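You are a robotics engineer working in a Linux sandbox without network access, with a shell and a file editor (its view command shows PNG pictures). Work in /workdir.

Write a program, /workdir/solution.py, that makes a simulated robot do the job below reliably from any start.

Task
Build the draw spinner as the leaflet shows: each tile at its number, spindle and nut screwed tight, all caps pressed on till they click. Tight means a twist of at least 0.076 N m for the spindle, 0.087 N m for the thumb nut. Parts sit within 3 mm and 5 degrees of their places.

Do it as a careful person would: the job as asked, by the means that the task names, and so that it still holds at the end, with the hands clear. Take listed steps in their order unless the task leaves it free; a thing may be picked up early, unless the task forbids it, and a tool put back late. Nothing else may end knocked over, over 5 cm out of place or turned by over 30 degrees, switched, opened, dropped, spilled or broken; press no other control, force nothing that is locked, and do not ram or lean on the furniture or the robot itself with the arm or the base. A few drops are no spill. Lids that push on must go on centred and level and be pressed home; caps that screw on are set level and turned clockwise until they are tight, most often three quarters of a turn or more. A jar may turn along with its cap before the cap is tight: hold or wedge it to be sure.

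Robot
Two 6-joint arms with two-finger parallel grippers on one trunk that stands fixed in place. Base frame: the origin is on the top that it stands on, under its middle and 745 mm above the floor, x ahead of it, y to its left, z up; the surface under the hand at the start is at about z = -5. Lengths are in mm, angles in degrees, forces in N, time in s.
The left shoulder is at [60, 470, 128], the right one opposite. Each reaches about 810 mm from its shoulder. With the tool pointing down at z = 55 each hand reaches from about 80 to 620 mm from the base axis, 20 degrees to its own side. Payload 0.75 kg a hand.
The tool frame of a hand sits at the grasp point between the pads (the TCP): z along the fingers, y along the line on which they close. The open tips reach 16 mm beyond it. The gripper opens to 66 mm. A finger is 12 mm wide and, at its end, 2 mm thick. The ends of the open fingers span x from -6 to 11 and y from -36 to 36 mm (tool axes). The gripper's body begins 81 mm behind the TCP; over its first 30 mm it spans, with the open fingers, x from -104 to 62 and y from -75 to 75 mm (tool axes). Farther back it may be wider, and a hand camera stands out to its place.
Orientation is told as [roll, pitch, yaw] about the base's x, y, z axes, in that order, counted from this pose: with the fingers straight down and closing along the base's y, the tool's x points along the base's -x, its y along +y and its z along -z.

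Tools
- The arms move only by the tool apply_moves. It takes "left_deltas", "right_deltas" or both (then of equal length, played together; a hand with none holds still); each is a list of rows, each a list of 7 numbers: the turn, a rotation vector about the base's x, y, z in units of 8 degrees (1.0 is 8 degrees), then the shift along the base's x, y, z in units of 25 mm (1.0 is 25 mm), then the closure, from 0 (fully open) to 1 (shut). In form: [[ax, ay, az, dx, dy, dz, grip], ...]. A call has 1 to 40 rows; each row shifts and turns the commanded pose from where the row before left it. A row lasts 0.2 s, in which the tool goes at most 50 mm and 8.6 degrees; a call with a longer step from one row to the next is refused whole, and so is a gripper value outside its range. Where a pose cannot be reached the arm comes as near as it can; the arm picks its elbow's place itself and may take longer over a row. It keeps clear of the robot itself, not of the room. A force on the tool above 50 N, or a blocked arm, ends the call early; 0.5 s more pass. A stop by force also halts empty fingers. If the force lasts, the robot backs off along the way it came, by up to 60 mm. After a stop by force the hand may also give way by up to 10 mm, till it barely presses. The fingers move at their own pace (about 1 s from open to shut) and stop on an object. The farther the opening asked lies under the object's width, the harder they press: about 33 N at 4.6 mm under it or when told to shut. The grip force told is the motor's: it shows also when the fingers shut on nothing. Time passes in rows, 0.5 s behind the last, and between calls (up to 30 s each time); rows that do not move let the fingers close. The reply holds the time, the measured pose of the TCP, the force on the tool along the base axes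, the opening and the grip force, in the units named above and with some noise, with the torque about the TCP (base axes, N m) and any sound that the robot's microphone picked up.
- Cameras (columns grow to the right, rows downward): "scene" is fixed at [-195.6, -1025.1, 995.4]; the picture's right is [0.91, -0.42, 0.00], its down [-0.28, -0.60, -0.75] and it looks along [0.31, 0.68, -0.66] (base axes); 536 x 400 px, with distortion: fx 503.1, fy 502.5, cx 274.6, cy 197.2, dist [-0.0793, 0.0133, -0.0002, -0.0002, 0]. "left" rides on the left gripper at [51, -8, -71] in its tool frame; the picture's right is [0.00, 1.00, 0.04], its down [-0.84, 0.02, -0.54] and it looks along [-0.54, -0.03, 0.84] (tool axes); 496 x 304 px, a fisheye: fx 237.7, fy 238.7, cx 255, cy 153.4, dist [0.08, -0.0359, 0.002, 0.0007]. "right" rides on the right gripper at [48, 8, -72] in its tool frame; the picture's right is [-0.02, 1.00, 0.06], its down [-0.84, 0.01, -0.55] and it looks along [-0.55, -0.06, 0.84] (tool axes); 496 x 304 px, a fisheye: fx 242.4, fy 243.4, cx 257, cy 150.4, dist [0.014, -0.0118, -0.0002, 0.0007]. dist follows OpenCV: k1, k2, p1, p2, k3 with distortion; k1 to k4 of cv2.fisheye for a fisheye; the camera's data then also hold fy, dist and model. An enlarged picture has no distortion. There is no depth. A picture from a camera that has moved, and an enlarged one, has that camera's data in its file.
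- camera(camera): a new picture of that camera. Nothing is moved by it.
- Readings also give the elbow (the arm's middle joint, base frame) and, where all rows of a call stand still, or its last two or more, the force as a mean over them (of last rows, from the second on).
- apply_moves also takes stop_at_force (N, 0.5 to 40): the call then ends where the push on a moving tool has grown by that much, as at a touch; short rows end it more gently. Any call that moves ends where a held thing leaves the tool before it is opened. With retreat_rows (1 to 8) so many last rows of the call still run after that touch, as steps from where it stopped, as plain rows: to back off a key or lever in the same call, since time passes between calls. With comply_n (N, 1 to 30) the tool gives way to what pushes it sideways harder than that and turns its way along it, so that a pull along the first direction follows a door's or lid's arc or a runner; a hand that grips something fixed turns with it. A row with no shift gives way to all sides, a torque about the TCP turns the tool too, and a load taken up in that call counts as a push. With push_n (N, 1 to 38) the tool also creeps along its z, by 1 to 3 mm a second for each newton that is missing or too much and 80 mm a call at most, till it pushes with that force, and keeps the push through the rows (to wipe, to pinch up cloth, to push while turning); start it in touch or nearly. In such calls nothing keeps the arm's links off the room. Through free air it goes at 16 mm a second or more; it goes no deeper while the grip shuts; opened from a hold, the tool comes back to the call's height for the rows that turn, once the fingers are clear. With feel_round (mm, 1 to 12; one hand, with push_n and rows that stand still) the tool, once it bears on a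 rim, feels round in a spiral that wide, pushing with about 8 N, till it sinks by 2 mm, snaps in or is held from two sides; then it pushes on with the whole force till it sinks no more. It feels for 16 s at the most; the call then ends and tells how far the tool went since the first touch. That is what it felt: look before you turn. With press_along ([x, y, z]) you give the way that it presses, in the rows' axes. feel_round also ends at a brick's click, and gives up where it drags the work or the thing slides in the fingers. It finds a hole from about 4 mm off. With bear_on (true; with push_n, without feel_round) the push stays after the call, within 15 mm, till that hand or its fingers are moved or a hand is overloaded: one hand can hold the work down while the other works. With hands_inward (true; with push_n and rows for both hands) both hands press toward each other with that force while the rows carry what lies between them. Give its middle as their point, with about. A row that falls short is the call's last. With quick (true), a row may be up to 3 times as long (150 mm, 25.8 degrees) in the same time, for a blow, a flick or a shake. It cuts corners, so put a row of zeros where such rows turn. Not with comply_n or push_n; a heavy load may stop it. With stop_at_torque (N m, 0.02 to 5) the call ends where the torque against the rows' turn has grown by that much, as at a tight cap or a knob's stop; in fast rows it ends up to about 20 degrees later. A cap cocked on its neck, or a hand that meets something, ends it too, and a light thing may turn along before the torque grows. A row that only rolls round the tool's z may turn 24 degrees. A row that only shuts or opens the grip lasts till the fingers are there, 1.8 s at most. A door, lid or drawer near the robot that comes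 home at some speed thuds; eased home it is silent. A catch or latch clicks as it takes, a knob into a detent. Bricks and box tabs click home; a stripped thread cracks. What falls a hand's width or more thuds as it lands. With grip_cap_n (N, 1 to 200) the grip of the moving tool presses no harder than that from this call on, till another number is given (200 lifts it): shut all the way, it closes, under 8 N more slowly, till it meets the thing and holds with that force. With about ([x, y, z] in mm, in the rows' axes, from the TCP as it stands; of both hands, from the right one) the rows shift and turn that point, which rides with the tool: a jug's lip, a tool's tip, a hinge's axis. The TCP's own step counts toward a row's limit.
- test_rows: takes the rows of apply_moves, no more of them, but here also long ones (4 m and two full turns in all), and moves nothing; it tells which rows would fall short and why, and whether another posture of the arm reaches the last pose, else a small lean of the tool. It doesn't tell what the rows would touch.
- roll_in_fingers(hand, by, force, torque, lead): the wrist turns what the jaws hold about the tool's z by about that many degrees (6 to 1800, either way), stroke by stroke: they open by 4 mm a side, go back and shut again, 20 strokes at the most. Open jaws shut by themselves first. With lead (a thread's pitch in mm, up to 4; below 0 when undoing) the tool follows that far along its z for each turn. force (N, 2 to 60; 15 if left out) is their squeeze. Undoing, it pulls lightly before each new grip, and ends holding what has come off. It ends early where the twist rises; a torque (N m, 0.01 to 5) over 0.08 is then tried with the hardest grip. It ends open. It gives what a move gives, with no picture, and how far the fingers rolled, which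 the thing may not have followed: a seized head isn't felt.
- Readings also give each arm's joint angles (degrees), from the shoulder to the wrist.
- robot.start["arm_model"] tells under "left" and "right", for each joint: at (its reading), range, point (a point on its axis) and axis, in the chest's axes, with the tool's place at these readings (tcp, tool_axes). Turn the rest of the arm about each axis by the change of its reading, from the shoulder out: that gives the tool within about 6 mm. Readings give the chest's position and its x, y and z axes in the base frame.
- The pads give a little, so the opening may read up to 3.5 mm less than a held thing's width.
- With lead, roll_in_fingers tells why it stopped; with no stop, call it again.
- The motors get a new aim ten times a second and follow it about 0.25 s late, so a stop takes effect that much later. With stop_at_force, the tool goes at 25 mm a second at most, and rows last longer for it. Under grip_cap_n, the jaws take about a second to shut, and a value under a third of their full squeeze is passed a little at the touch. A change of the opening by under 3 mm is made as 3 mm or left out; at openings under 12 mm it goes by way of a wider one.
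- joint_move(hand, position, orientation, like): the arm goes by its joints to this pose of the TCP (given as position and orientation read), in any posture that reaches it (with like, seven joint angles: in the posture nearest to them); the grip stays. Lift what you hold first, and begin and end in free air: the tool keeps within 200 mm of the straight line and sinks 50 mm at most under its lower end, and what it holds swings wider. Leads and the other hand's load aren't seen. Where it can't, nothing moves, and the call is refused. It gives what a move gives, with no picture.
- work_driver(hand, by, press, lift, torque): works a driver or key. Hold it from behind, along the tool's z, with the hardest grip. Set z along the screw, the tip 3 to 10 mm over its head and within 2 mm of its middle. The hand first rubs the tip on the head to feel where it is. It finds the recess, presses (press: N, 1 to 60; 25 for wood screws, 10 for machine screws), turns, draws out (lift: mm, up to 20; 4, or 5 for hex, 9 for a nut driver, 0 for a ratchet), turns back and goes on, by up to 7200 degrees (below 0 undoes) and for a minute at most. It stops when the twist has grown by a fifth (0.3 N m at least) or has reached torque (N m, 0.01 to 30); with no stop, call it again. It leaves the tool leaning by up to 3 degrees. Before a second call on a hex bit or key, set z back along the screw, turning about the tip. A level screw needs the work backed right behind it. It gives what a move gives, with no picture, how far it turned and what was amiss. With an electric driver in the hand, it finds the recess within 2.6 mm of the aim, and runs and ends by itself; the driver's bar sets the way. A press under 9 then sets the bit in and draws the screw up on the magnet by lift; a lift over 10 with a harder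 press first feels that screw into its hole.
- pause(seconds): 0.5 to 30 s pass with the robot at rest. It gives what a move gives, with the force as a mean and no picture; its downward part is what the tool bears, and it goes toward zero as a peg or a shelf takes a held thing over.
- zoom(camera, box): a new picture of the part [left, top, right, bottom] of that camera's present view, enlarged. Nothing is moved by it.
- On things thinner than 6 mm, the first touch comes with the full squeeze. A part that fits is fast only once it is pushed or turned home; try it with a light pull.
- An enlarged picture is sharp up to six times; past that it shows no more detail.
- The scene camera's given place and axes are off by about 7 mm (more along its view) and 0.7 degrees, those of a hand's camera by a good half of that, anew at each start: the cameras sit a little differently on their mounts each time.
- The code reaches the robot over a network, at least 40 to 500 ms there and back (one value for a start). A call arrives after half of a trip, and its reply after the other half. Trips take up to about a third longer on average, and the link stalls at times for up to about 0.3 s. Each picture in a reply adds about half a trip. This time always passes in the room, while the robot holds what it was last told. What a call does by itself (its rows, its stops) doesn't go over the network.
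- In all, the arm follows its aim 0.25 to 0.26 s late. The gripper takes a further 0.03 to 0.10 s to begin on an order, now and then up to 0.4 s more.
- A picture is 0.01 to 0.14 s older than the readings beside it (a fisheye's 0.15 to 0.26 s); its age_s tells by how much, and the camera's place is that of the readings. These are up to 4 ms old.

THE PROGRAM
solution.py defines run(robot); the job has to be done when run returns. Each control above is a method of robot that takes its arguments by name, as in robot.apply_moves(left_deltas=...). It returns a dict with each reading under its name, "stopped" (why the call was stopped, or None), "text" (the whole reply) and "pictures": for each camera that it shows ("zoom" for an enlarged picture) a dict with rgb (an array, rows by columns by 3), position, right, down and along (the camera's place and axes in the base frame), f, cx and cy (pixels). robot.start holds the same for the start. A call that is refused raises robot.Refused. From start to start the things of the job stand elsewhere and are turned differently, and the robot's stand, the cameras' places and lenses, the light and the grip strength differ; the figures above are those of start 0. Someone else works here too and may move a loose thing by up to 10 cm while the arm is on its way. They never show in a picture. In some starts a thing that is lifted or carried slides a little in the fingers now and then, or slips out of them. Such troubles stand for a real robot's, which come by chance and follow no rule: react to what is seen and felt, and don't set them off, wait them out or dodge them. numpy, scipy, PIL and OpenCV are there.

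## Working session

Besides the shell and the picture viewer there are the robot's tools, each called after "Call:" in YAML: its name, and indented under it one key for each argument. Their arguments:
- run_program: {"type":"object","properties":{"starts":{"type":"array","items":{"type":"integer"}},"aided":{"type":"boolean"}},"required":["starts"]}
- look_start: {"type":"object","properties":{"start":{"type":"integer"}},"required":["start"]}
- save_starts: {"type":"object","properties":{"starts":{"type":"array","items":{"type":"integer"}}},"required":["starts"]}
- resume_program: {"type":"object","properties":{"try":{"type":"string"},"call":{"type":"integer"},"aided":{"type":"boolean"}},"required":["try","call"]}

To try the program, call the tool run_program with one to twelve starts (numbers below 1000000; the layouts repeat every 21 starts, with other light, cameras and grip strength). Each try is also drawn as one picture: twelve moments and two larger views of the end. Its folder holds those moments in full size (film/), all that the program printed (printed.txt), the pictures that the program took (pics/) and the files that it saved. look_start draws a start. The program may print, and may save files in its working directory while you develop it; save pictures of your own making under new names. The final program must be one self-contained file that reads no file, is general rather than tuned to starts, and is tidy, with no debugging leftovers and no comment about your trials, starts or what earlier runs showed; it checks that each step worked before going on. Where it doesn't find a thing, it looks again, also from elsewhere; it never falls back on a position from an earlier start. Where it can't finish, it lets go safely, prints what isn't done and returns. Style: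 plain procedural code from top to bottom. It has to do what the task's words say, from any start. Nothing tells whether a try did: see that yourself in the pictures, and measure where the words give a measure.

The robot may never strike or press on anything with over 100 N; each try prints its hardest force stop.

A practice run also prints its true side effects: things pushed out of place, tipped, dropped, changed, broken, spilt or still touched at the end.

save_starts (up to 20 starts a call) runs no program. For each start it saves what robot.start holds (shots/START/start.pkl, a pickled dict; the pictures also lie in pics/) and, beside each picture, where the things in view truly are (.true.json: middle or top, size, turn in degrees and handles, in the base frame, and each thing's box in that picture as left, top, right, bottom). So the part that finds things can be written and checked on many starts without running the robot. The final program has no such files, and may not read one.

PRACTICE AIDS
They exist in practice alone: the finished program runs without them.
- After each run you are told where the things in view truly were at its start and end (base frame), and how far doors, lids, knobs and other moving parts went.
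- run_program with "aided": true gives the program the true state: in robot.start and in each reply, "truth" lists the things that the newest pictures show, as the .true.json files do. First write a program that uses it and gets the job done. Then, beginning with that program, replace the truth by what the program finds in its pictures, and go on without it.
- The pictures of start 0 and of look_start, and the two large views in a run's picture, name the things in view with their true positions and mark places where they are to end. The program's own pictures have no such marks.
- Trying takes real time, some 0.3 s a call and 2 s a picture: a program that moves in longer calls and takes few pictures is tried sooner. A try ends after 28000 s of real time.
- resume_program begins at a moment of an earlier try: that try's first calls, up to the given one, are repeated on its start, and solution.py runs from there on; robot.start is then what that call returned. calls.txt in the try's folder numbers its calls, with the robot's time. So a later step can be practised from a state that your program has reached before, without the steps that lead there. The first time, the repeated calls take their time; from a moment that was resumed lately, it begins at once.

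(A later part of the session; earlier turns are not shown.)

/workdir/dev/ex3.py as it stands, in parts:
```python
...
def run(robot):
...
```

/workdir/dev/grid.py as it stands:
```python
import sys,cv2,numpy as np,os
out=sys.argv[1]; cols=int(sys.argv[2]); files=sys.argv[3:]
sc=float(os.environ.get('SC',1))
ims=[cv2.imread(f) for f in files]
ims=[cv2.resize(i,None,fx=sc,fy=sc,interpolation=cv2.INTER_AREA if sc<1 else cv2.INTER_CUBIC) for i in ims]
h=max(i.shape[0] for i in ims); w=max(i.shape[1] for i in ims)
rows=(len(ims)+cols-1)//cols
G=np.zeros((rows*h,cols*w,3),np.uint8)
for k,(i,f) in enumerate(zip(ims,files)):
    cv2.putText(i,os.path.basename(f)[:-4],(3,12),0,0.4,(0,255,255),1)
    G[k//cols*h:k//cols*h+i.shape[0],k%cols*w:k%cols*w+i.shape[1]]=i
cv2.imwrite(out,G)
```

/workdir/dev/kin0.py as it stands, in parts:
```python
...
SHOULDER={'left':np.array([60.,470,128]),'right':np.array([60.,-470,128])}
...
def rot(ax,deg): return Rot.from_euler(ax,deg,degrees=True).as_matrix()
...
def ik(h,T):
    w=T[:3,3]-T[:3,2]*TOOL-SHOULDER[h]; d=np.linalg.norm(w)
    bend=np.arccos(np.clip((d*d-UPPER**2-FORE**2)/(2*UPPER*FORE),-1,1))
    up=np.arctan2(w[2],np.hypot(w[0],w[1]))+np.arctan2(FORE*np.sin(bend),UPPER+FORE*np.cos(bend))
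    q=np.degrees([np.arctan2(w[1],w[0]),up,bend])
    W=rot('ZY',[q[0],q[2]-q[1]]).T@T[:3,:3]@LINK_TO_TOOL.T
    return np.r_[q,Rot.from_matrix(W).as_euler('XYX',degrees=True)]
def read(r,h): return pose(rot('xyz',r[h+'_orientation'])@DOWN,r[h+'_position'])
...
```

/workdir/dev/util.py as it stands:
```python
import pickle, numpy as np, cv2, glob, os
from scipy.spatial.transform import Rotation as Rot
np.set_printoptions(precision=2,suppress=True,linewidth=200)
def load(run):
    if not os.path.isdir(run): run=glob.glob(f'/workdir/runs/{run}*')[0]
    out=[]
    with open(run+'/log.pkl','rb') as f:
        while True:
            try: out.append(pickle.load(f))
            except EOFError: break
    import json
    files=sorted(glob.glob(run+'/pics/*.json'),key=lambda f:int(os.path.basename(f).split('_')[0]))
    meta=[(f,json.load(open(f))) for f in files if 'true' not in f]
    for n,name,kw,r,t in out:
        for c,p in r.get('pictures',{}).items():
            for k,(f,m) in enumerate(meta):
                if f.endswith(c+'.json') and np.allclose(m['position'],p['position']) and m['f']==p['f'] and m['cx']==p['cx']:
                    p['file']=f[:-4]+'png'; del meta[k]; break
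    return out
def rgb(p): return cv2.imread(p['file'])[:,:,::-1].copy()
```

Call:
run_program:
  starts: [0,1,2,3,4,5,6,7,8,9,10,11]
  aided: true

```text
start 0: the program ran to its end; ended at 142 s after 123 calls; force stops 0; side effects: none; picture: runs/009_start0/film.png
truly, at the start (base frame, mm): yellow team tile middle [147.0, 90.0, 2.0], turned 39.0 degrees; green team tile middle [396.0, 376.0, 2.0], turned -73.0 degrees; red team tile middle [175.0, 331.0, 2.0], turned 67.0 degrees; blue team tile middle [498.0, 120.0, 2.0], turned 101.0 degrees; purple team tile middle [380.0, -400.0, 2.0], turned 45.0 degrees; ball bearing middle [245.0, -357.0, 0.0], turned 1.0 degrees; spinner arrow middle [327.0, 145.0, 5.0], turned -47.0 degrees; white spacer middle [115.0, -235.0, 0.0], turned -53.0 degrees; brass stud cap middle [110.0, -132.0, 2.0], turned -93.0 degrees; brass stud cap middle [202.0, -231.0, 2.0], turned -73.0 degrees; brass stud cap middle [171.0, -223.0, 2.0], turned 29.0 degrees; brass stud cap middle [60.0, -315.0, 2.0], turned -143.0 degrees; brass stud cap middle [362.0, -521.0, 2.0], turned -67.0 degrees; spindle middle [418.0, -234.0, 39.0], turned -88.0 degrees; thumb nut middle [360.0, -258.0, 1.0], turned -113.0 degrees; green end cap middle [196.0, -461.0, 4.0], turned 166.0 degrees
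truly, at the end (base frame, mm): yellow team tile middle [147.0, 90.0, 2.0], turned 39.0 degrees; green team tile middle [396.0, 376.0, 2.0], turned -73.0 degrees; red team tile middle [175.0, 331.0, 2.0], turned 67.0 degrees; blue team tile middle [498.0, 120.0, 2.0], turned 101.0 degrees; purple team tile middle [380.0, -400.0, 2.0], turned 45.0 degrees; ball bearing middle [245.0, -357.0, 0.0], turned 1.0 degrees; spinner arrow middle [327.0, 145.0, 5.0], turned -47.0 degrees; white spacer middle [115.0, -235.0, 0.0], turned -53.0 degrees; brass stud cap middle [110.0, -132.0, 2.0], turned -93.0 degrees; brass stud cap middle [202.0, -231.0, 2.0], turned -73.0 degrees; brass stud cap middle [171.0, -223.0, 2.0], turned 29.0 degrees; brass stud cap middle [60.0, -315.0, 2.0], turned -143.0 degrees; brass stud cap middle [362.0, -521.0, 2.0], turned -67.0 degrees; spindle middle [418.0, -234.0, 39.0], turned -88.0 degrees; thumb nut middle [360.0, -258.0, 1.0], turned -113.0 degrees; green end cap middle [196.0, -461.0, 4.0], turned 166.0 degrees

start 1: the program ran to its end; ended at 181 s after 137 calls; force stops 0; side effects: none; picture: runs/009_start1/film.png
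truly, at the start (base frame, mm): yellow team tile middle [342.0, 265.0, -2.0], turned 100.0 degrees; green team tile middle [245.0, 246.0, -2.0], turned -180.0 degrees; red team tile middle [495.0, -266.0, -2.0], turned 66.0 degrees; blue team tile middle [416.0, 294.0, -2.0], turned -65.0 degrees; purple team tile middle [249.0, 417.0, -2.0], turned 43.0 degrees; ball bearing middle [302.0, -277.0, -4.0], turned 18.0 degrees; spinner arrow middle [416.0, 474.0, 1.0], turned 135.0 degrees; white spacer middle [208.0, -197.0, -4.0], turned -20.0 degrees; brass stud cap middle [147.0, 57.0, -2.0], turned 8.0 degrees; brass stud cap middle [296.0, -335.0, -2.0], turned 117.0 degrees; brass stud cap middle [262.0, -129.0, -2.0], turned -142.0 degrees; brass stud cap middle [283.0, -234.0, -2.0], turned -63.0 degrees; brass stud cap middle [392.0, -215.0, -2.0], turned 69.0 degrees; spindle middle [394.0, -100.0, 1.0], turned -11.0 degrees; thumb nut middle [70.0, -198.0, -3.0], turned 179.0 degrees; green end cap middle [105.0, -329.0, 0.0], turned -24.0 degrees
truly, at the end (base frame, mm): yellow team tile middle [342.0, 265.0, -2.0], turned 100.0 degrees; green team tile middle [245.0, 246.0, -2.0], turned -180.0 degrees; red team tile middle [495.0, -266.0, -2.0], turned 66.0 degrees; blue team tile middle [416.0, 294.0, -2.0], turned -65.0 degrees; purple team tile middle [249.0, 417.0, -2.0], turned 43.0 degrees; ball bearing middle [302.0, -277.0, -4.0], turned 18.0 degrees; spinner arrow middle [416.0, 474.0, 1.0], turned 135.0 degrees; white spacer middle [208.0, -197.0, -4.0], turned -20.0 degrees; brass stud cap middle [147.0, 57.0, -2.0], turned 8.0 degrees; brass stud cap middle [296.0, -335.0, -2.0], turned 117.0 degrees; brass stud cap middle [262.0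, -129.0, -2.0], turned -142.0 degrees; brass stud cap middle [283.0, -234.0, -2.0], turned -63.0 degrees; brass stud cap middle [392.0, -215.0, -2.0], turned 69.0 degrees; spindle middle [394.0, -100.0, 1.0], turned -11.0 degrees; thumb nut middle [70.0, -198.0, -3.0], turned 179.0 degrees; green end cap middle [105.0, -329.0, 0.0], turned -24.0 degrees

start 2: the program ran to its end; ended at 177 s after 137 calls; force stops 0; side effects: none; picture: runs/009_start2/film.png
truly, at the start (base frame, mm): yellow team tile middle [137.0, 267.0, 2.0], turned -150.0 degrees; green team tile middle [437.0, 288.0, 2.0], turned 158.0 degrees; red team tile middle [-14.0, 256.0, 2.0], turned 34.0 degrees; blue team tile middle [264.0, 383.0, 2.0], turned -82.0 degrees; purple team tile middle [324.0, 221.0, 2.0], turned -98.0 degrees; ball bearing middle [145.0, -231.0, 0.0], turned 97.0 degrees; spinner arrow middle [283.0, -492.0, 5.0], turned -32.0 degrees; white spacer middle [419.0, -87.0, 0.0], turned 63.0 degrees; brass stud cap middle [233.0, -398.0, 2.0], turned 152.0 degrees; brass stud cap middle [184.0, -185.0, 2.0], turned -69.0 degrees; brass stud cap middle [400.0, 156.0, 2.0], turned -92.0 degrees; brass stud cap middle [324.0, -306.0, 2.0], turned -112.0 degrees; brass stud cap middle [173.0, -291.0, 2.0], turned 76.0 degrees; spindle middle [365.0, -251.0, 5.0], turned -50.0 degrees; thumb nut middle [109.0, -106.0, 1.0], turned 165.0 degrees; green end cap middle [254.0, -293.0, 4.0], turned 93.0 degrees
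truly, at the end (base frame, mm): yellow team tile middle [137.0, 267.0, 2.0], turned -150.0 degrees; green team tile middle [437.0, 288.0, 2.0], turned 158.0 degrees; red team tile middle [-14.0, 256.0, 2.0], turned 34.0 degrees; blue team tile middle [264.0, 383.0, 2.0], turned -82.0 degrees; purple team tile middle [324.0, 221.0, 2.0], turned -98.0 degrees; ball bearing middle [145.0, -231.0, 0.0], turned 97.0 degrees; spinner arrow middle [283.0, -492.0, 5.0], turned -32.0 degrees; white spacer middle [419.0, -87.0, 0.0], turned 63.0 degrees; brass stud cap middle [233.0, -398.0, 2.0], turned 152.0 degrees; brass stud cap middle [184.0, -185.0, 2.0], turned -69.0 degrees; brass stud cap middle [400.0, 156.0, 2.0], turned -92.0 degrees; brass stud cap middle [324.0, -306.0, 2.0], turned -112.0 degrees; brass stud cap middle [173.0, -291.0, 2.0], turned 76.0 degrees; spindle middle [365.0, -251.0, 5.0], turned -50.0 degrees; thumb nut middle [109.0, -106.0, 1.0], turned 165.0 degrees; green end cap middle [254.0, -293.0, 4.0], turned 93.0 degrees

start 3: the program ran to its end; ended at 151 s after 123 calls; force stops 0; side effects: none; picture: runs/009_start3/film.png
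truly, at the start (base frame, mm): yellow team tile middle [256.0, 333.0, 1.0], turned -147.0 degrees; green team tile middle [386.0, 224.0, 1.0], turned 81.0 degrees; red team tile middle [513.0, 398.0, 1.0], turned 35.0 degrees; blue team tile middle [263.0, 437.0, 1.0], turned -48.0 degrees; purple team tile middle [493.0, 261.0, 1.0], turned 59.0 degrees; ball bearing middle [404.0, -249.0, -1.0], turned -15.0 degrees; spinner arrow middle [108.0, -283.0, 4.0], turned -166.0 degrees; white spacer middle [466.0, -171.0, -1.0], turned 174.0 degrees; brass stud cap middle [296.0, -129.0, 0.0], turned 170.0 degrees; brass stud cap middle [373.0, -196.0, 0.0], turned -94.0 degrees; brass stud cap middle [134.0, -133.0, 0.0], turned -26.0 degrees; brass stud cap middle [302.0, -311.0, 0.0], turned 161.0 degrees; brass stud cap middle [290.0, -196.0, 0.0], turned -52.0 degrees; spindle middle [418.0, -186.0, 38.0], turned -87.0 degrees; thumb nut middle [252.0, -259.0, 0.0], turned 64.0 degrees; green end cap middle [148.0, -335.0, 2.0], turned -157.0 degrees
truly, at the end (base frame, mm): yellow team tile middle [256.0, 333.0, 1.0], turned -147.0 degrees; green team tile middle [386.0, 224.0, 1.0], turned 81.0 degrees; red team tile middle [513.0, 398.0, 1.0], turned 35.0 degrees; blue team tile middle [263.0, 437.0, 1.0], turned -48.0 degrees; purple team tile middle [493.0, 261.0, 1.0], turned 59.0 degrees; ball bearing middle [404.0, -249.0, -1.0], turned -15.0 degrees; spinner arrow middle [108.0, -283.0, 4.0], turned -166.0 degrees; white spacer middle [466.0, -171.0, -1.0], turned 174.0 degrees; brass stud cap middle [296.0, -129.0, 0.0], turned 170.0 degrees; brass stud cap middle [373.0, -196.0, 0.0], turned -94.0 degrees; brass stud cap middle [134.0, -133.0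, 0.0], turned -26.0 degrees; brass stud cap middle [302.0, -311.0, 0.0], turned 161.0 degrees; brass stud cap middle [290.0, -196.0, 0.0], turned -52.0 degrees; spindle middle [418.0, -186.0, 38.0], turned -87.0 degrees; thumb nut middle [252.0, -259.0, 0.0], turned 64.0 degrees; green end cap middle [148.0, -335.0, 2.0], turned -157.0 degrees

start 4: the program ran to its end; ended at 131 s after 117 calls; force stops 0; side effects: none; picture: runs/009_start4/film.png
truly, at the start (base frame, mm): yellow team tile middle [474.0, 320.0, 4.0], turned 24.0 degrees; green team tile middle [541.0, -343.0, 4.0], turned 57.0 degrees; red team tile middle [274.0, 256.0, 4.0], turned -110.0 degrees; blue team tile middle [454.0, 220.0, 4.0], turned -79.0 degrees; purple team tile middle [120.0, 125.0, 4.0], turned 122.0 degrees; ball bearing middle [256.0, -340.0, 2.0], turned -25.0 degrees; spinner arrow middle [233.0, 396.0, 7.0], turned 42.0 degrees; white spacer middle [240.0, -137.0, 2.0], turned 14.0 degrees; brass stud cap middle [113.0, -201.0, 4.0], turned 3.0 degrees; brass stud cap middle [320.0, -463.0, 4.0], turned 148.0 degrees; brass stud cap middle [142.0, -223.0, 4.0], turned -75.0 degrees; brass stud cap middle [505.0, -117.0, 4.0], turned 83.0 degrees; brass stud cap middle [308.0, -326.0, 4.0], turned -132.0 degrees; spindle middle [486.0, -155.0, 41.0], turned -72.0 degrees; thumb nut middle [194.0, -340.0, 3.0], turned -68.0 degrees; green end cap middle [345.0, -385.0, 5.0], turned 139.0 degrees
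truly, at the end (base frame, mm): yellow team tile middle [474.0, 320.0, 4.0], turned 24.0 degrees; green team tile middle [541.0, -343.0, 4.0], turned 57.0 degrees; red team tile middle [274.0, 256.0, 4.0], turned -110.0 degrees; blue team tile middle [454.0, 220.0, 4.0], turned -79.0 degrees; purple team tile middle [120.0, 125.0, 4.0], turned 122.0 degrees; ball bearing middle [256.0, -340.0, 2.0], turned -25.0 degrees; spinner arrow middle [233.0, 396.0, 7.0], turned 42.0 degrees; white spacer middle [240.0, -137.0, 2.0], turned 14.0 degrees; brass stud cap middle [113.0, -201.0, 4.0], turned 3.0 degrees; brass stud cap middle [320.0, -463.0, 4.0], turned 148.0 degrees; brass stud cap middle [142.0, -223.0, 4.0], turned -75.0 degrees; brass stud cap middle [505.0, -117.0, 4.0], turned 83.0 degrees; brass stud cap middle [308.0, -326.0, 4.0], turned -132.0 degrees; spindle middle [486.0, -155.0, 41.0], turned -72.0 degrees; thumb nut middle [194.0, -340.0, 3.0], turned -68.0 degrees; green end cap middle [345.0, -385.0, 5.0], turned 139.0 degrees

start 5: the program ran to its end; ended at 178 s after 135 calls; force stops 0; side effects: none; picture: runs/009_start5/film.png
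truly, at the start (base frame, mm): yellow team tile middle [364.0, 372.0, -2.0], turned 9.0 degrees; green team tile middle [356.0, 225.0, -2.0], turned 76.0 degrees; red team tile middle [471.0, 240.0, -2.0], turned 99.0 degrees; blue team tile middle [166.0, 298.0, -2.0], turned -37.0 degrees; purple team tile middle [531.0, 331.0, -2.0], turned -16.0 degrees; ball bearing middle [153.0, -195.0, -4.0], turned 166.0 degrees; spinner arrow middle [573.0, -318.0, 1.0], turned -35.0 degrees; white spacer middle [247.0, -412.0, -4.0], turned -19.0 degrees; brass stud cap middle [254.0, -141.0, -2.0], turned 23.0 degrees; brass stud cap middle [199.0, -147.0, -2.0], turned 117.0 degrees; brass stud cap middle [199.0, -261.0, -2.0], turned -72.0 degrees; brass stud cap middle [114.0, -263.0, -2.0], turned 27.0 degrees; brass stud cap middle [338.0, -244.0, -2.0], turned -3.0 degrees; spindle middle [387.0, -170.0, 1.0], turned 134.0 degrees; thumb nut middle [405.0, -281.0, -3.0], turned -165.0 degrees; green end cap middle [257.0, -332.0, -1.0], turned 161.0 degrees
truly, at the end (base frame, mm): yellow team tile middle [364.0, 372.0, -2.0], turned 9.0 degrees; green team tile middle [356.0, 225.0, -2.0], turned 76.0 degrees; red team tile middle [471.0, 240.0, -2.0], turned 99.0 degrees; blue team tile middle [166.0, 298.0, -2.0], turned -37.0 degrees; purple team tile middle [531.0, 331.0, -2.0], turned -16.0 degrees; ball bearing middle [153.0, -195.0, -4.0], turned 166.0 degrees; spinner arrow middle [573.0, -318.0, 1.0], turned -35.0 degrees; white spacer middle [247.0, -412.0, -4.0], turned -19.0 degrees; brass stud cap middle [254.0, -141.0, -2.0], turned 23.0 degrees; brass stud cap middle [199.0, -147.0, -2.0], turned 117.0 degrees; brass stud cap middle [199.0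, -261.0, -2.0], turned -72.0 degrees; brass stud cap middle [114.0, -263.0, -2.0], turned 27.0 degrees; brass stud cap middle [338.0, -244.0, -2.0], turned -3.0 degrees; spindle middle [387.0, -170.0, 1.0], turned 134.0 degrees; thumb nut middle [405.0, -281.0, -3.0], turned -165.0 degrees; green end cap middle [257.0, -332.0, -1.0], turned 161.0 degrees

start 6: the program ran to its end; ended at 145 s after 116 calls; force stops 0; side effects: none; picture: runs/009_start6/film.png
truly, at the start (base frame, mm): yellow team tile middle [293.0, 352.0, 4.0], turned 78.0 degrees; green team tile middle [350.0, -373.0, 4.0], turned 110.0 degrees; red team tile middle [89.0, 175.0, 4.0], turned -152.0 degrees; blue team tile middle [83.0, 290.0, 4.0], turned -177.0 degrees; purple team tile middle [232.0, 199.0, 4.0], turned -95.0 degrees; ball bearing middle [201.0, -435.0, 2.0], turned 46.0 degrees; spinner arrow middle [320.0, 202.0, 7.0], turned -113.0 degrees; white spacer middle [125.0, -269.0, 2.0], turned 139.0 degrees; brass stud cap middle [185.0, -222.0, 4.0], turned -102.0 degrees; brass stud cap middle [289.0, -316.0, 4.0], turned -8.0 degrees; brass stud cap middle [32.0, -321.0, 4.0], turned 68.0 degrees; brass stud cap middle [153.0, -359.0, 4.0], turned 5.0 degrees; brass stud cap middle [365.0, -244.0, 4.0], turned -145.0 degrees; spindle middle [291.0, -193.0, 7.0], turned 32.0 degrees; thumb nut middle [147.0, -318.0, 3.0], turned -24.0 degrees; green end cap middle [81.0, -308.0, 5.0], turned -47.0 degrees
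truly, at the end (base frame, mm): yellow team tile middle [293.0, 352.0, 4.0], turned 78.0 degrees; green team tile middle [350.0, -373.0, 4.0], turned 110.0 degrees; red team tile middle [89.0, 175.0, 4.0], turned -152.0 degrees; blue team tile middle [83.0, 290.0, 4.0], turned -177.0 degrees; purple team tile middle [232.0, 199.0, 4.0], turned -95.0 degrees; ball bearing middle [201.0, -435.0, 2.0], turned 46.0 degrees; spinner arrow middle [320.0, 202.0, 7.0], turned -113.0 degrees; white spacer middle [125.0, -269.0, 2.0], turned 139.0 degrees; brass stud cap middle [185.0, -222.0, 4.0], turned -102.0 degrees; brass stud cap middle [289.0, -316.0, 4.0], turned -8.0 degrees; brass stud cap middle [32.0, -321.0, 4.0], turned 68.0 degrees; brass stud cap middle [153.0, -359.0, 4.0], turned 5.0 degrees; brass stud cap middle [365.0, -244.0, 4.0], turned -145.0 degrees; spindle middle [291.0, -193.0, 7.0], turned 32.0 degrees; thumb nut middle [147.0, -318.0, 3.0], turned -24.0 degrees; green end cap middle [81.0, -308.0, 5.0], turned -47.0 degrees

start 7: the program ran to its end; ended at 156 s after 135 calls; force stops 0; side effects: none; picture: runs/009_start7/film.png
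truly, at the start (base frame, mm): yellow team tile middle [234.0, 483.0, 6.0], turned -89.0 degrees; green team tile middle [443.0, 210.0, 6.0], turned -107.0 degrees; red team tile middle [350.0, 362.0, 6.0], turned -122.0 degrees; blue team tile middle [367.0, 223.0, 6.0], turned -106.0 degrees; purple team tile middle [253.0, 258.0, 6.0], turned 100.0 degrees; ball bearing middle [477.0, 100.0, 4.0], turned -42.0 degrees; spinner arrow middle [470.0, -290.0, 9.0], turned -97.0 degrees; white spacer middle [195.0, -305.0, 4.0], turned 83.0 degrees; brass stud cap middle [150.0, -60.0, 6.0], turned 89.0 degrees; brass stud cap middle [84.0, -46.0, 6.0], turned 86.0 degrees; brass stud cap middle [83.0, -154.0, 6.0], turned 53.0 degrees; brass stud cap middle [160.0, -225.0, 6.0], turned 92.0 degrees; brass stud cap middle [236.0, -208.0, 6.0], turned -66.0 degrees; spindle middle [292.0, -205.0, 9.0], turned 109.0 degrees; thumb nut middle [325.0, -288.0, 5.0], turned -146.0 degrees; green end cap middle [333.0, -379.0, 7.0], turned 155.0 degrees
truly, at the end (base frame, mm): yellow team tile middle [234.0, 483.0, 6.0], turned -89.0 degrees; green team tile middle [443.0, 210.0, 6.0], turned -107.0 degrees; red team tile middle [350.0, 362.0, 6.0], turned -122.0 degrees; blue team tile middle [367.0, 223.0, 6.0], turned -106.0 degrees; purple team tile middle [253.0, 258.0, 6.0], turned 100.0 degrees; ball bearing middle [477.0, 100.0, 4.0], turned -42.0 degrees; spinner arrow middle [470.0, -290.0, 9.0], turned -97.0 degrees; white spacer middle [195.0, -305.0, 4.0], turned 83.0 degrees; brass stud cap middle [150.0, -60.0, 6.0], turned 89.0 degrees; brass stud cap middle [84.0, -46.0, 6.0], turned 86.0 degrees; brass stud cap middle [83.0, -154.0, 6.0], turned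 53.0 degrees; brass stud cap middle [160.0, -225.0, 6.0], turned 92.0 degrees; brass stud cap middle [236.0, -208.0, 6.0], turned -66.0 degrees; spindle middle [292.0, -205.0, 9.0], turned 109.0 degrees; thumb nut middle [325.0, -288.0, 5.0], turned -146.0 degrees; green end cap middle [333.0, -379.0, 7.0], turned 155.0 degrees

start 8: the program ran to its end; ended at 115 s after 117 calls; force stops 0; side effects: none; picture: runs/009_start8/film.png
truly, at the start (base frame, mm): yellow team tile middle [287.0, 284.0, 3.0], turned 102.0 degrees; green team tile middle [442.0, 193.0, 3.0], turned 102.0 degrees; red team tile middle [102.0, 129.0, 3.0], turned 59.0 degrees; blue team tile middle [352.0, 161.0, 3.0], turned -59.0 degrees; purple team tile middle [471.0, 380.0, 3.0], turned 147.0 degrees; ball bearing middle [479.0, -362.0, 1.0], turned 80.0 degrees; spinner arrow middle [566.0, -295.0, 6.0], turned 172.0 degrees; white spacer middle [131.0, -358.0, 1.0], turned 131.0 degrees; brass stud cap middle [299.0, -197.0, 2.0], turned -52.0 degrees; brass stud cap middle [187.0, -187.0, 2.0], turned 167.0 degrees; brass stud cap middle [294.0, -339.0, 2.0], turned 132.0 degrees; brass stud cap middle [423.0, -348.0, 2.0], turned 12.0 degrees; brass stud cap middle [351.0, -412.0, 2.0], turned 147.0 degrees; spindle middle [446.0, -229.0, 5.0], turned -91.0 degrees; thumb nut middle [482.0, 74.0, 2.0], turned -103.0 degrees; green end cap middle [349.0, -327.0, 4.0], turned 128.0 degrees
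truly, at the end (base frame, mm): yellow team tile middle [287.0, 284.0, 3.0], turned 102.0 degrees; green team tile middle [442.0, 193.0, 3.0], turned 102.0 degrees; red team tile middle [102.0, 129.0, 3.0], turned 59.0 degrees; blue team tile middle [352.0, 161.0, 3.0], turned -59.0 degrees; purple team tile middle [471.0, 380.0, 3.0], turned 147.0 degrees; ball bearing middle [479.0, -362.0, 1.0], turned 80.0 degrees; spinner arrow middle [566.0, -295.0, 6.0], turned 172.0 degrees; white spacer middle [131.0, -358.0, 1.0], turned 131.0 degrees; brass stud cap middle [299.0, -197.0, 2.0], turned -52.0 degrees; brass stud cap middle [187.0, -187.0, 2.0], turned 167.0 degrees; brass stud cap middle [283.0, -410.0, 2.0], turned 134.0 degrees; brass stud cap middle [423.0, -348.0, 2.0], turned 12.0 degrees; brass stud cap middle [351.0, -412.0, 2.0], turned 147.0 degrees; spindle middle [446.0, -229.0, 5.0], turned -91.0 degrees; thumb nut middle [482.0, 74.0, 2.0], turned -103.0 degrees; green end cap middle [349.0, -327.0, 4.0], turned 128.0 degrees

start 9: the program ran to its end; ended at 178 s after 121 calls; force stops 0; side effects: none; picture: runs/009_start9/film.png
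truly, at the start (base frame, mm): yellow team tile middle [371.0, 282.0, 5.0], turned -103.0 degrees; green team tile middle [499.0, 308.0, 5.0], turned 80.0 degrees; red team tile middle [192.0, 184.0, 5.0], turned -90.0 degrees; blue team tile middle [545.0, 196.0, 5.0], turned -73.0 degrees; purple team tile middle [425.0, -392.0, 5.0], turned -93.0 degrees; ball bearing middle [252.0, -511.0, 3.0], turned -157.0 degrees; spinner arrow middle [340.0, 136.0, 8.0], turned -77.0 degrees; white spacer middle [107.0, -161.0, 3.0], turned 148.0 degrees; brass stud cap middle [126.0, -362.0, 4.0], turned 111.0 degrees; brass stud cap middle [488.0, -195.0, 4.0], turned 12.0 degrees; brass stud cap middle [200.0, -339.0, 4.0], turned 135.0 degrees; brass stud cap middle [167.0, -350.0, 4.0], turned 169.0 degrees; brass stud cap middle [320.0, -466.0, 4.0], turned -54.0 degrees; spindle middle [338.0, -280.0, 7.0], turned -143.0 degrees; thumb nut middle [268.0, -372.0, 4.0], turned -91.0 degrees; green end cap middle [143.0, -288.0, 6.0], turned -132.0 degrees
truly, at the end (base frame, mm): yellow team tile middle [371.0, 282.0, 5.0], turned -103.0 degrees; green team tile middle [499.0, 308.0, 5.0], turned 80.0 degrees; red team tile middle [192.0, 184.0, 5.0], turned -90.0 degrees; blue team tile middle [545.0, 196.0, 5.0], turned -73.0 degrees; purple team tile middle [425.0, -392.0, 5.0], turned -93.0 degrees; ball bearing middle [252.0, -511.0, 3.0], turned -157.0 degrees; spinner arrow middle [340.0, 136.0, 8.0], turned -77.0 degrees; white spacer middle [107.0, -161.0, 3.0], turned 148.0 degrees; brass stud cap middle [126.0, -362.0, 4.0], turned 111.0 degrees; brass stud cap middle [488.0, -195.0, 4.0], turned 12.0 degrees; brass stud cap middle [200.0, -339.0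, 4.0], turned 135.0 degrees; brass stud cap middle [167.0, -350.0, 4.0], turned 169.0 degrees; brass stud cap middle [320.0, -466.0, 4.0], turned -54.0 degrees; spindle middle [338.0, -280.0, 7.0], turned -143.0 degrees; thumb nut middle [268.0, -372.0, 4.0], turned -91.0 degrees; green end cap middle [143.0, -288.0, 6.0], turned -132.0 degrees

start 10: the program ran to its end; ended at 114 s after 111 calls; force stops 0; side effects: none; picture: runs/009_start10/film.png
truly, at the start (base frame, mm): yellow team tile middle [235.0, 180.0, 0.0], turned 4.0 degrees; green team tile middle [375.0, 166.0, 0.0], turned 97.0 degrees; red team tile middle [468.0, 198.0, 0.0], turned -111.0 degrees; blue team tile middle [428.0, 368.0, 0.0], turned 18.0 degrees; purple team tile middle [259.0, 352.0, 0.0], turned 19.0 degrees; ball bearing middle [222.0, -308.0, -2.0], turned -40.0 degrees; spinner arrow middle [339.0, -386.0, 3.0], turned -48.0 degrees; white spacer middle [87.0, -321.0, -2.0], turned -157.0 degrees; brass stud cap middle [154.0, -173.0, -1.0], turned 46.0 degrees; brass stud cap middle [57.0, -83.0, -1.0], turned -155.0 degrees; brass stud cap middle [90.0, -162.0, -1.0], turned 129.0 degrees; brass stud cap middle [162.0, -317.0, -1.0], turned -149.0 degrees; brass stud cap middle [239.0, -414.0, -1.0], turned -172.0 degrees; spindle middle [275.0, -175.0, 2.0], turned -117.0 degrees; thumb nut middle [450.0, -215.0, -1.0], turned -99.0 degrees; green end cap middle [64.0, -281.0, 1.0], turned 56.0 degrees
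truly, at the end (base frame, mm): yellow team tile middle [235.0, 180.0, 0.0], turned 4.0 degrees; green team tile middle [375.0, 166.0, 0.0], turned 97.0 degrees; red team tile middle [468.0, 198.0, 0.0], turned -111.0 degrees; blue team tile middle [428.0, 368.0, 0.0], turned 18.0 degrees; purple team tile middle [259.0, 352.0, 0.0], turned 19.0 degrees; ball bearing middle [222.0, -308.0, -2.0], turned -40.0 degrees; spinner arrow middle [339.0, -386.0, 3.0], turned -48.0 degrees; white spacer middle [87.0, -321.0, -2.0], turned -157.0 degrees; brass stud cap middle [154.0, -173.0, -1.0], turned 46.0 degrees; brass stud cap middle [57.0, -83.0, -1.0], turned -155.0 degrees; brass stud cap middle [90.0, -162.0, -1.0], turned 129.0 degrees; brass stud cap middle [162.0, -317.0, -1.0], turned -149.0 degrees; brass stud cap middle [239.0, -414.0, -1.0], turned -172.0 degrees; spindle middle [275.0, -175.0, 2.0], turned -117.0 degrees; thumb nut middle [450.0, -215.0, -1.0], turned -99.0 degrees; green end cap middle [64.0, -281.0, 1.0], turned 56.0 degrees

start 11: the program ran to its end; ended at 153 s after 125 calls; force stops 0; side effects: none; picture: runs/009_start11/film.png
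truly, at the start (base frame, mm): yellow team tile middle [461.0, 167.0, 3.0], turned -120.0 degrees; green team tile middle [354.0, 173.0, 3.0], turned 78.0 degrees; red team tile middle [389.0, 299.0, 3.0], turned 136.0 degrees; blue team tile middle [527.0, -269.0, 3.0], turned -29.0 degrees; purple team tile middle [84.0, 195.0, 3.0], turned 161.0 degrees; ball bearing middle [269.0, -321.0, 1.0], turned -32.0 degrees; spinner arrow middle [261.0, 323.0, 6.0], turned -7.0 degrees; white spacer middle [45.0, -308.0, 1.0], turned 116.0 degrees; brass stud cap middle [226.0, -198.0, 2.0], turned 61.0 degrees; brass stud cap middle [296.0, -465.0, 2.0], turned 64.0 degrees; brass stud cap middle [50.0, -243.0, 2.0], turned -18.0 degrees; brass stud cap middle [174.0, -306.0, 2.0], turned -117.0 degrees; brass stud cap middle [78.0, -131.0, 2.0], turned 58.0 degrees; spindle middle [281.0, -253.0, 40.0], turned -76.0 degrees; thumb nut middle [326.0, -239.0, 2.0], turned -89.0 degrees; green end cap middle [219.0, -417.0, 4.0], turned 83.0 degrees
truly, at the end (base frame, mm): yellow team tile middle [461.0, 167.0, 3.0], turned -120.0 degrees; green team tile middle [354.0, 173.0, 3.0], turned 78.0 degrees; red team tile middle [389.0, 299.0, 3.0], turned 136.0 degrees; blue team tile middle [527.0, -269.0, 3.0], turned -29.0 degrees; purple team tile middle [84.0, 195.0, 3.0], turned 161.0 degrees; ball bearing middle [269.0, -321.0, 1.0], turned -32.0 degrees; spinner arrow middle [261.0, 323.0, 6.0], turned -7.0 degrees; white spacer middle [45.0, -308.0, 1.0], turned 116.0 degrees; brass stud cap middle [226.0, -198.0, 2.0], turned 61.0 degrees; brass stud cap middle [296.0, -465.0, 2.0], turned 64.0 degrees; brass stud cap middle [50.0, -243.0, 2.0], turned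 -18.0 degrees; brass stud cap middle [174.0, -306.0, 2.0], turned -117.0 degrees; brass stud cap middle [78.0, -131.0, 2.0], turned 58.0 degrees; spindle middle [281.0, -253.0, 40.0], turned -76.0 degrees; thumb nut middle [326.0, -239.0, 2.0], turned -89.0 degrees; green end cap middle [219.0, -417.0, 4.0], turned 83.0 degrees
```

```bash
cd /workdir/dev && cat > a6.py <<'E'
from util import *
from kin0 import *
import collections
E=collections.defaultdict(list); Q=[]
for st in range(12):
    L=load(f'009_start{st}/'.rstrip('/')) if 0 else load(f'/workdir/runs/009_start{st}')
    for (n,name,kw,r,t) in L:
        if name=='apply_moves':
            last=r
            if any('reach' in k for k in r): print(st,n,[(k,v) for k,v in r.items() if 'reach' in k])
        if name=='note:move':
            h=kw['h']; T=read(last,h); G=kw['goal']; A=rot('z',-kw['q'][0])
            e=np.r_[A@(T[:3,3]-G[:3,3]),A@Rot.from_matrix(T[:3,:3]@G[:3,:3].T).as_rotvec(degrees=True)]
            E[kw['tag']].append(e); qg=ik(h,G); Q.append((np.hypot(*(G[:2,3]-SHOULDER[h][:2])),qg-kw['q0'],kw['q']-qg,kw['tag']))
for k,v in E.items(): print(k,len(v),'mean',np.mean(v,0),'std',np.std(v,0),'max',np.abs(v).max(0))
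for tag in (None,0,1,2):
  for j in range(6):
    a=np.array([(r,d[j],e[j]) for r,d,e,t in Q if t==tag]); up=a[:,1]>0.1; dn=a[:,1]<-0.1
    if tag in(None,1):print(tag,j,'up %.2f %.2f dn %.2f %.2f'%(a[up,2].mean(),a[up,2].std(),a[dn,2].mean(),a[dn,2].std()))
E
python3 a6.py; cd ..; SC=0.8 python3 dev/grid.py dev/out/a.png 4 $(ls runs/009_start4/pics/*zoom.png | sed -n '3,4p;7,8p;15,18p')
```

```text
None 480 mean [ 0.23  0.09  0.05 -0.02  0.45 -0.  ] std [2.02 1.65 3.15 0.7  0.85 0.42] max [ 9.35  4.76 11.1   1.99  3.21  1.2 ]
0 126 mean [-1.55 -0.22  0.51  0.01  0.22  0.  ] std [1.12 1.35 1.36 0.22 0.26 0.37] max [4.56 3.4  4.7  0.53 0.74 1.  ]
1 53 mean [ 0.33 -0.22 -0.96 -0.02 -0.08 -0.02] std [0.63 0.9  0.71 0.17 0.19 0.2 ] max [2.43 1.95 2.1  0.41 0.63 0.5 ]
2 53 mean [ 0.21  0.22  0.16  0.04 -0.04 -0.06] std [0.73 0.8  0.95 0.15 0.22 0.21] max [2.02 2.45 3.3  0.4  0.66 0.6 ]
3 53 mean [-0.1  -0.14  0.   -0.06 -0.02  0.  ] std [0.75 0.86 0.82 0.17 0.25 0.2 ] max [2.21 2.45 2.   0.51 0.78 0.5 ]
None 0 up -0.10 0.60 dn 0.15 0.58
None 1 up -0.29 0.64 dn -0.42 0.50
None 2 up -0.88 0.93 dn -0.19 0.61
None 3 up 0.22 0.73 dn -0.32 0.73
None 4 up 0.07 0.65 dn 1.14 1.25
None 5 up 0.21 0.52 dn -0.13 0.49
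1 0 up 0.00 0.23 dn -0.12 0.22
1 1 up 0.24 0.19 dn -0.18 0.13
1 2 up 0.19 0.13 dn 0.02 0.18
1 3 up 0.09 0.16 dn -0.12 0.16
1 4 up -0.16 0.22 dn -0.30 0.18
1 5 up 0.04 0.29 dn -0.08 0.17
```

View /workdir/dev/out/a.png

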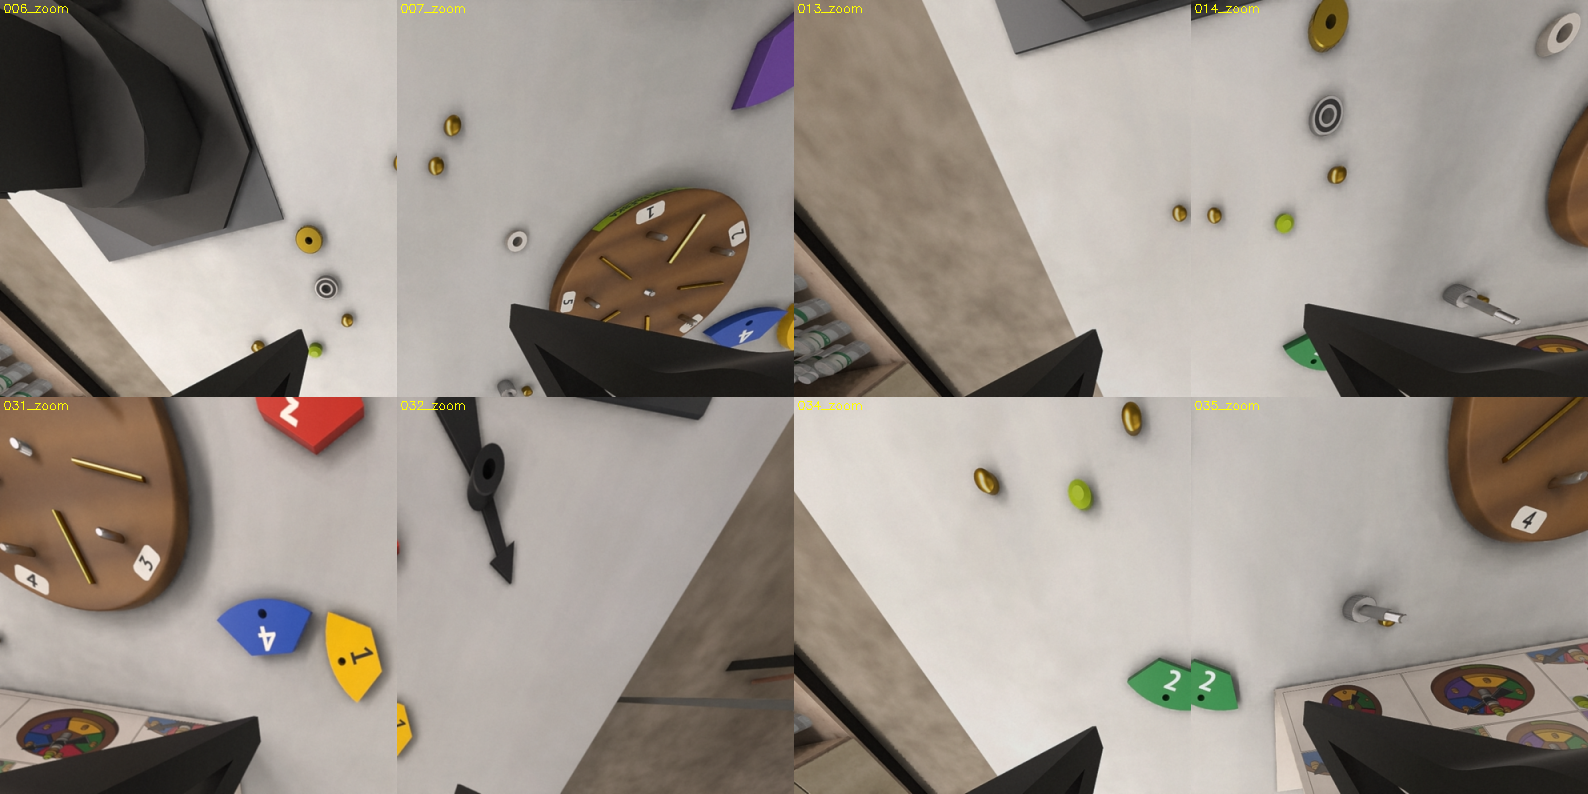

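```bash
cd /workdir/dev && cat >> util.py <<'E'
def views(run):
    "zoom pictures with the readings before them and the note after them"
    L=load(run); out=[]; now={}
    for i,(n,name,kw,r,t) in enumerate(L):
        if 'time' in r: now=r
        if name=='zoom':
            nx=L[i+1] if i+1<len(L) else (0,'',{})
            out.append(dict(p=r['pictures']['zoom'],h=kw['camera'],box=kw['box'],now=now,tag=nx[1][5:] if nx[1].startswith('note:') else '',note=nx[2],n=n,truth=r.get('truth')))
    return L[0][3],out
E
python3 - <<'E'
from util import *
from kin0 import *
import subprocess
D=[]
for st in range(12):
    L=[l for l in load(f'/workdir/runs/009_start{st}')]
    for a,b,c in zip(L,L[1:],L[2:]):
        if a[1]=='apply_moves' and b[1]=='note:move' and c[1]=='pause':
            h=b[2]['h']; D.append((b[2]['tag'],np.array(c[3][h+'_position'])-a[3][h+'_position']))
for tag in (None,0,3): print(tag,np.array([d for t,d in D if t==tag]).std(0))
S,V=views('/workdir/runs/009_start7')
fs=[v['p']['file'] for v in V if v['tag']=='fingers' and v['h']=='right'][::2]
seen=set()
for v in V:
    if v['tag']=='close' and v['note']['thing']['name'] not in seen and v['note']['thing']['name'][:4] not in('blue','red ','purp') and v['note']['thing']['name']!='green team tile':
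        seen.add(v['note']['thing']['name']); fs.append(v['p']['file'])
S,V=views('/workdir/runs/009_start10')
fs+=[v['p']['file'] for v in V if v['tag']=='close' and 'arrow' in v['note']['thing']['name']]
subprocess.run(['python3','grid.py','out/a.png','4']+fs,env=dict(os.environ,SC='0.8'))
for v in V[:1]+V[8:9]+V[-2:]:
    p=v['p']; c=S['pictures'][v['h']]; b=v['box']; K=np.array([[c['f'],0,c['cx']],[0,c['fy'],c['cy']],[0,0,1]])
    u=cv2.fisheye.undistortPoints(np.array([[[b[0],b[1]],[b[2],b[1]],[b[0],b[3]],[b[2],b[3]],[(b[0]+b[2])/2,(b[1]+b[3])/2]]],float),K,np.array(c['dist']))[0]
    print(b,np.round(u,3).tolist(),'x',-p['cx']/p['f'],(496-p['cx'])/p['f'],'y',-p['cy']/p['f'],(496-p['cy'])/p['f'])
E
```

```text
None [0.25 0.22 0.47]
0 [0.21 0.26 0.37]
3 [0.19 0.24 0.17]
[40, 0, 262, 150] [[-1.714, -1.248], [0.025, -0.808], [-1.315, -0.053], [0.021, -0.039], [-0.52, -0.408]] x -2.1434193266287713 0.02536073458679498 y -2.1434193266287713 0.02536073458679498
[135, 60, 365, 220] [[-0.623, -0.501], [0.538, -0.491], [-0.6, 0.299], [0.518, 0.293], [-0.032, -0.083]] x -0.6224250936329587 0.538623595505618 y -0.6811797752808989 0.47986891385767794
[180, 30, 320, 160] [[-0.353, -0.574], [0.327, -0.572], [-0.323, 0.051], [0.3, 0.051], [-0.011, -0.234]] x -0.35242532200602905 0.32721293505069887 y -0.6012606193477665 0.07837763770896135
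[135, 20, 365, 180] [[-0.619, -0.674], [0.587, -0.668], [-0.555, 0.148], [0.528, 0.147], [-0.011, -0.212]] x -0.6187347931873479 0.5880778588807786 y -0.8659367396593673 0.3408759124087592
```

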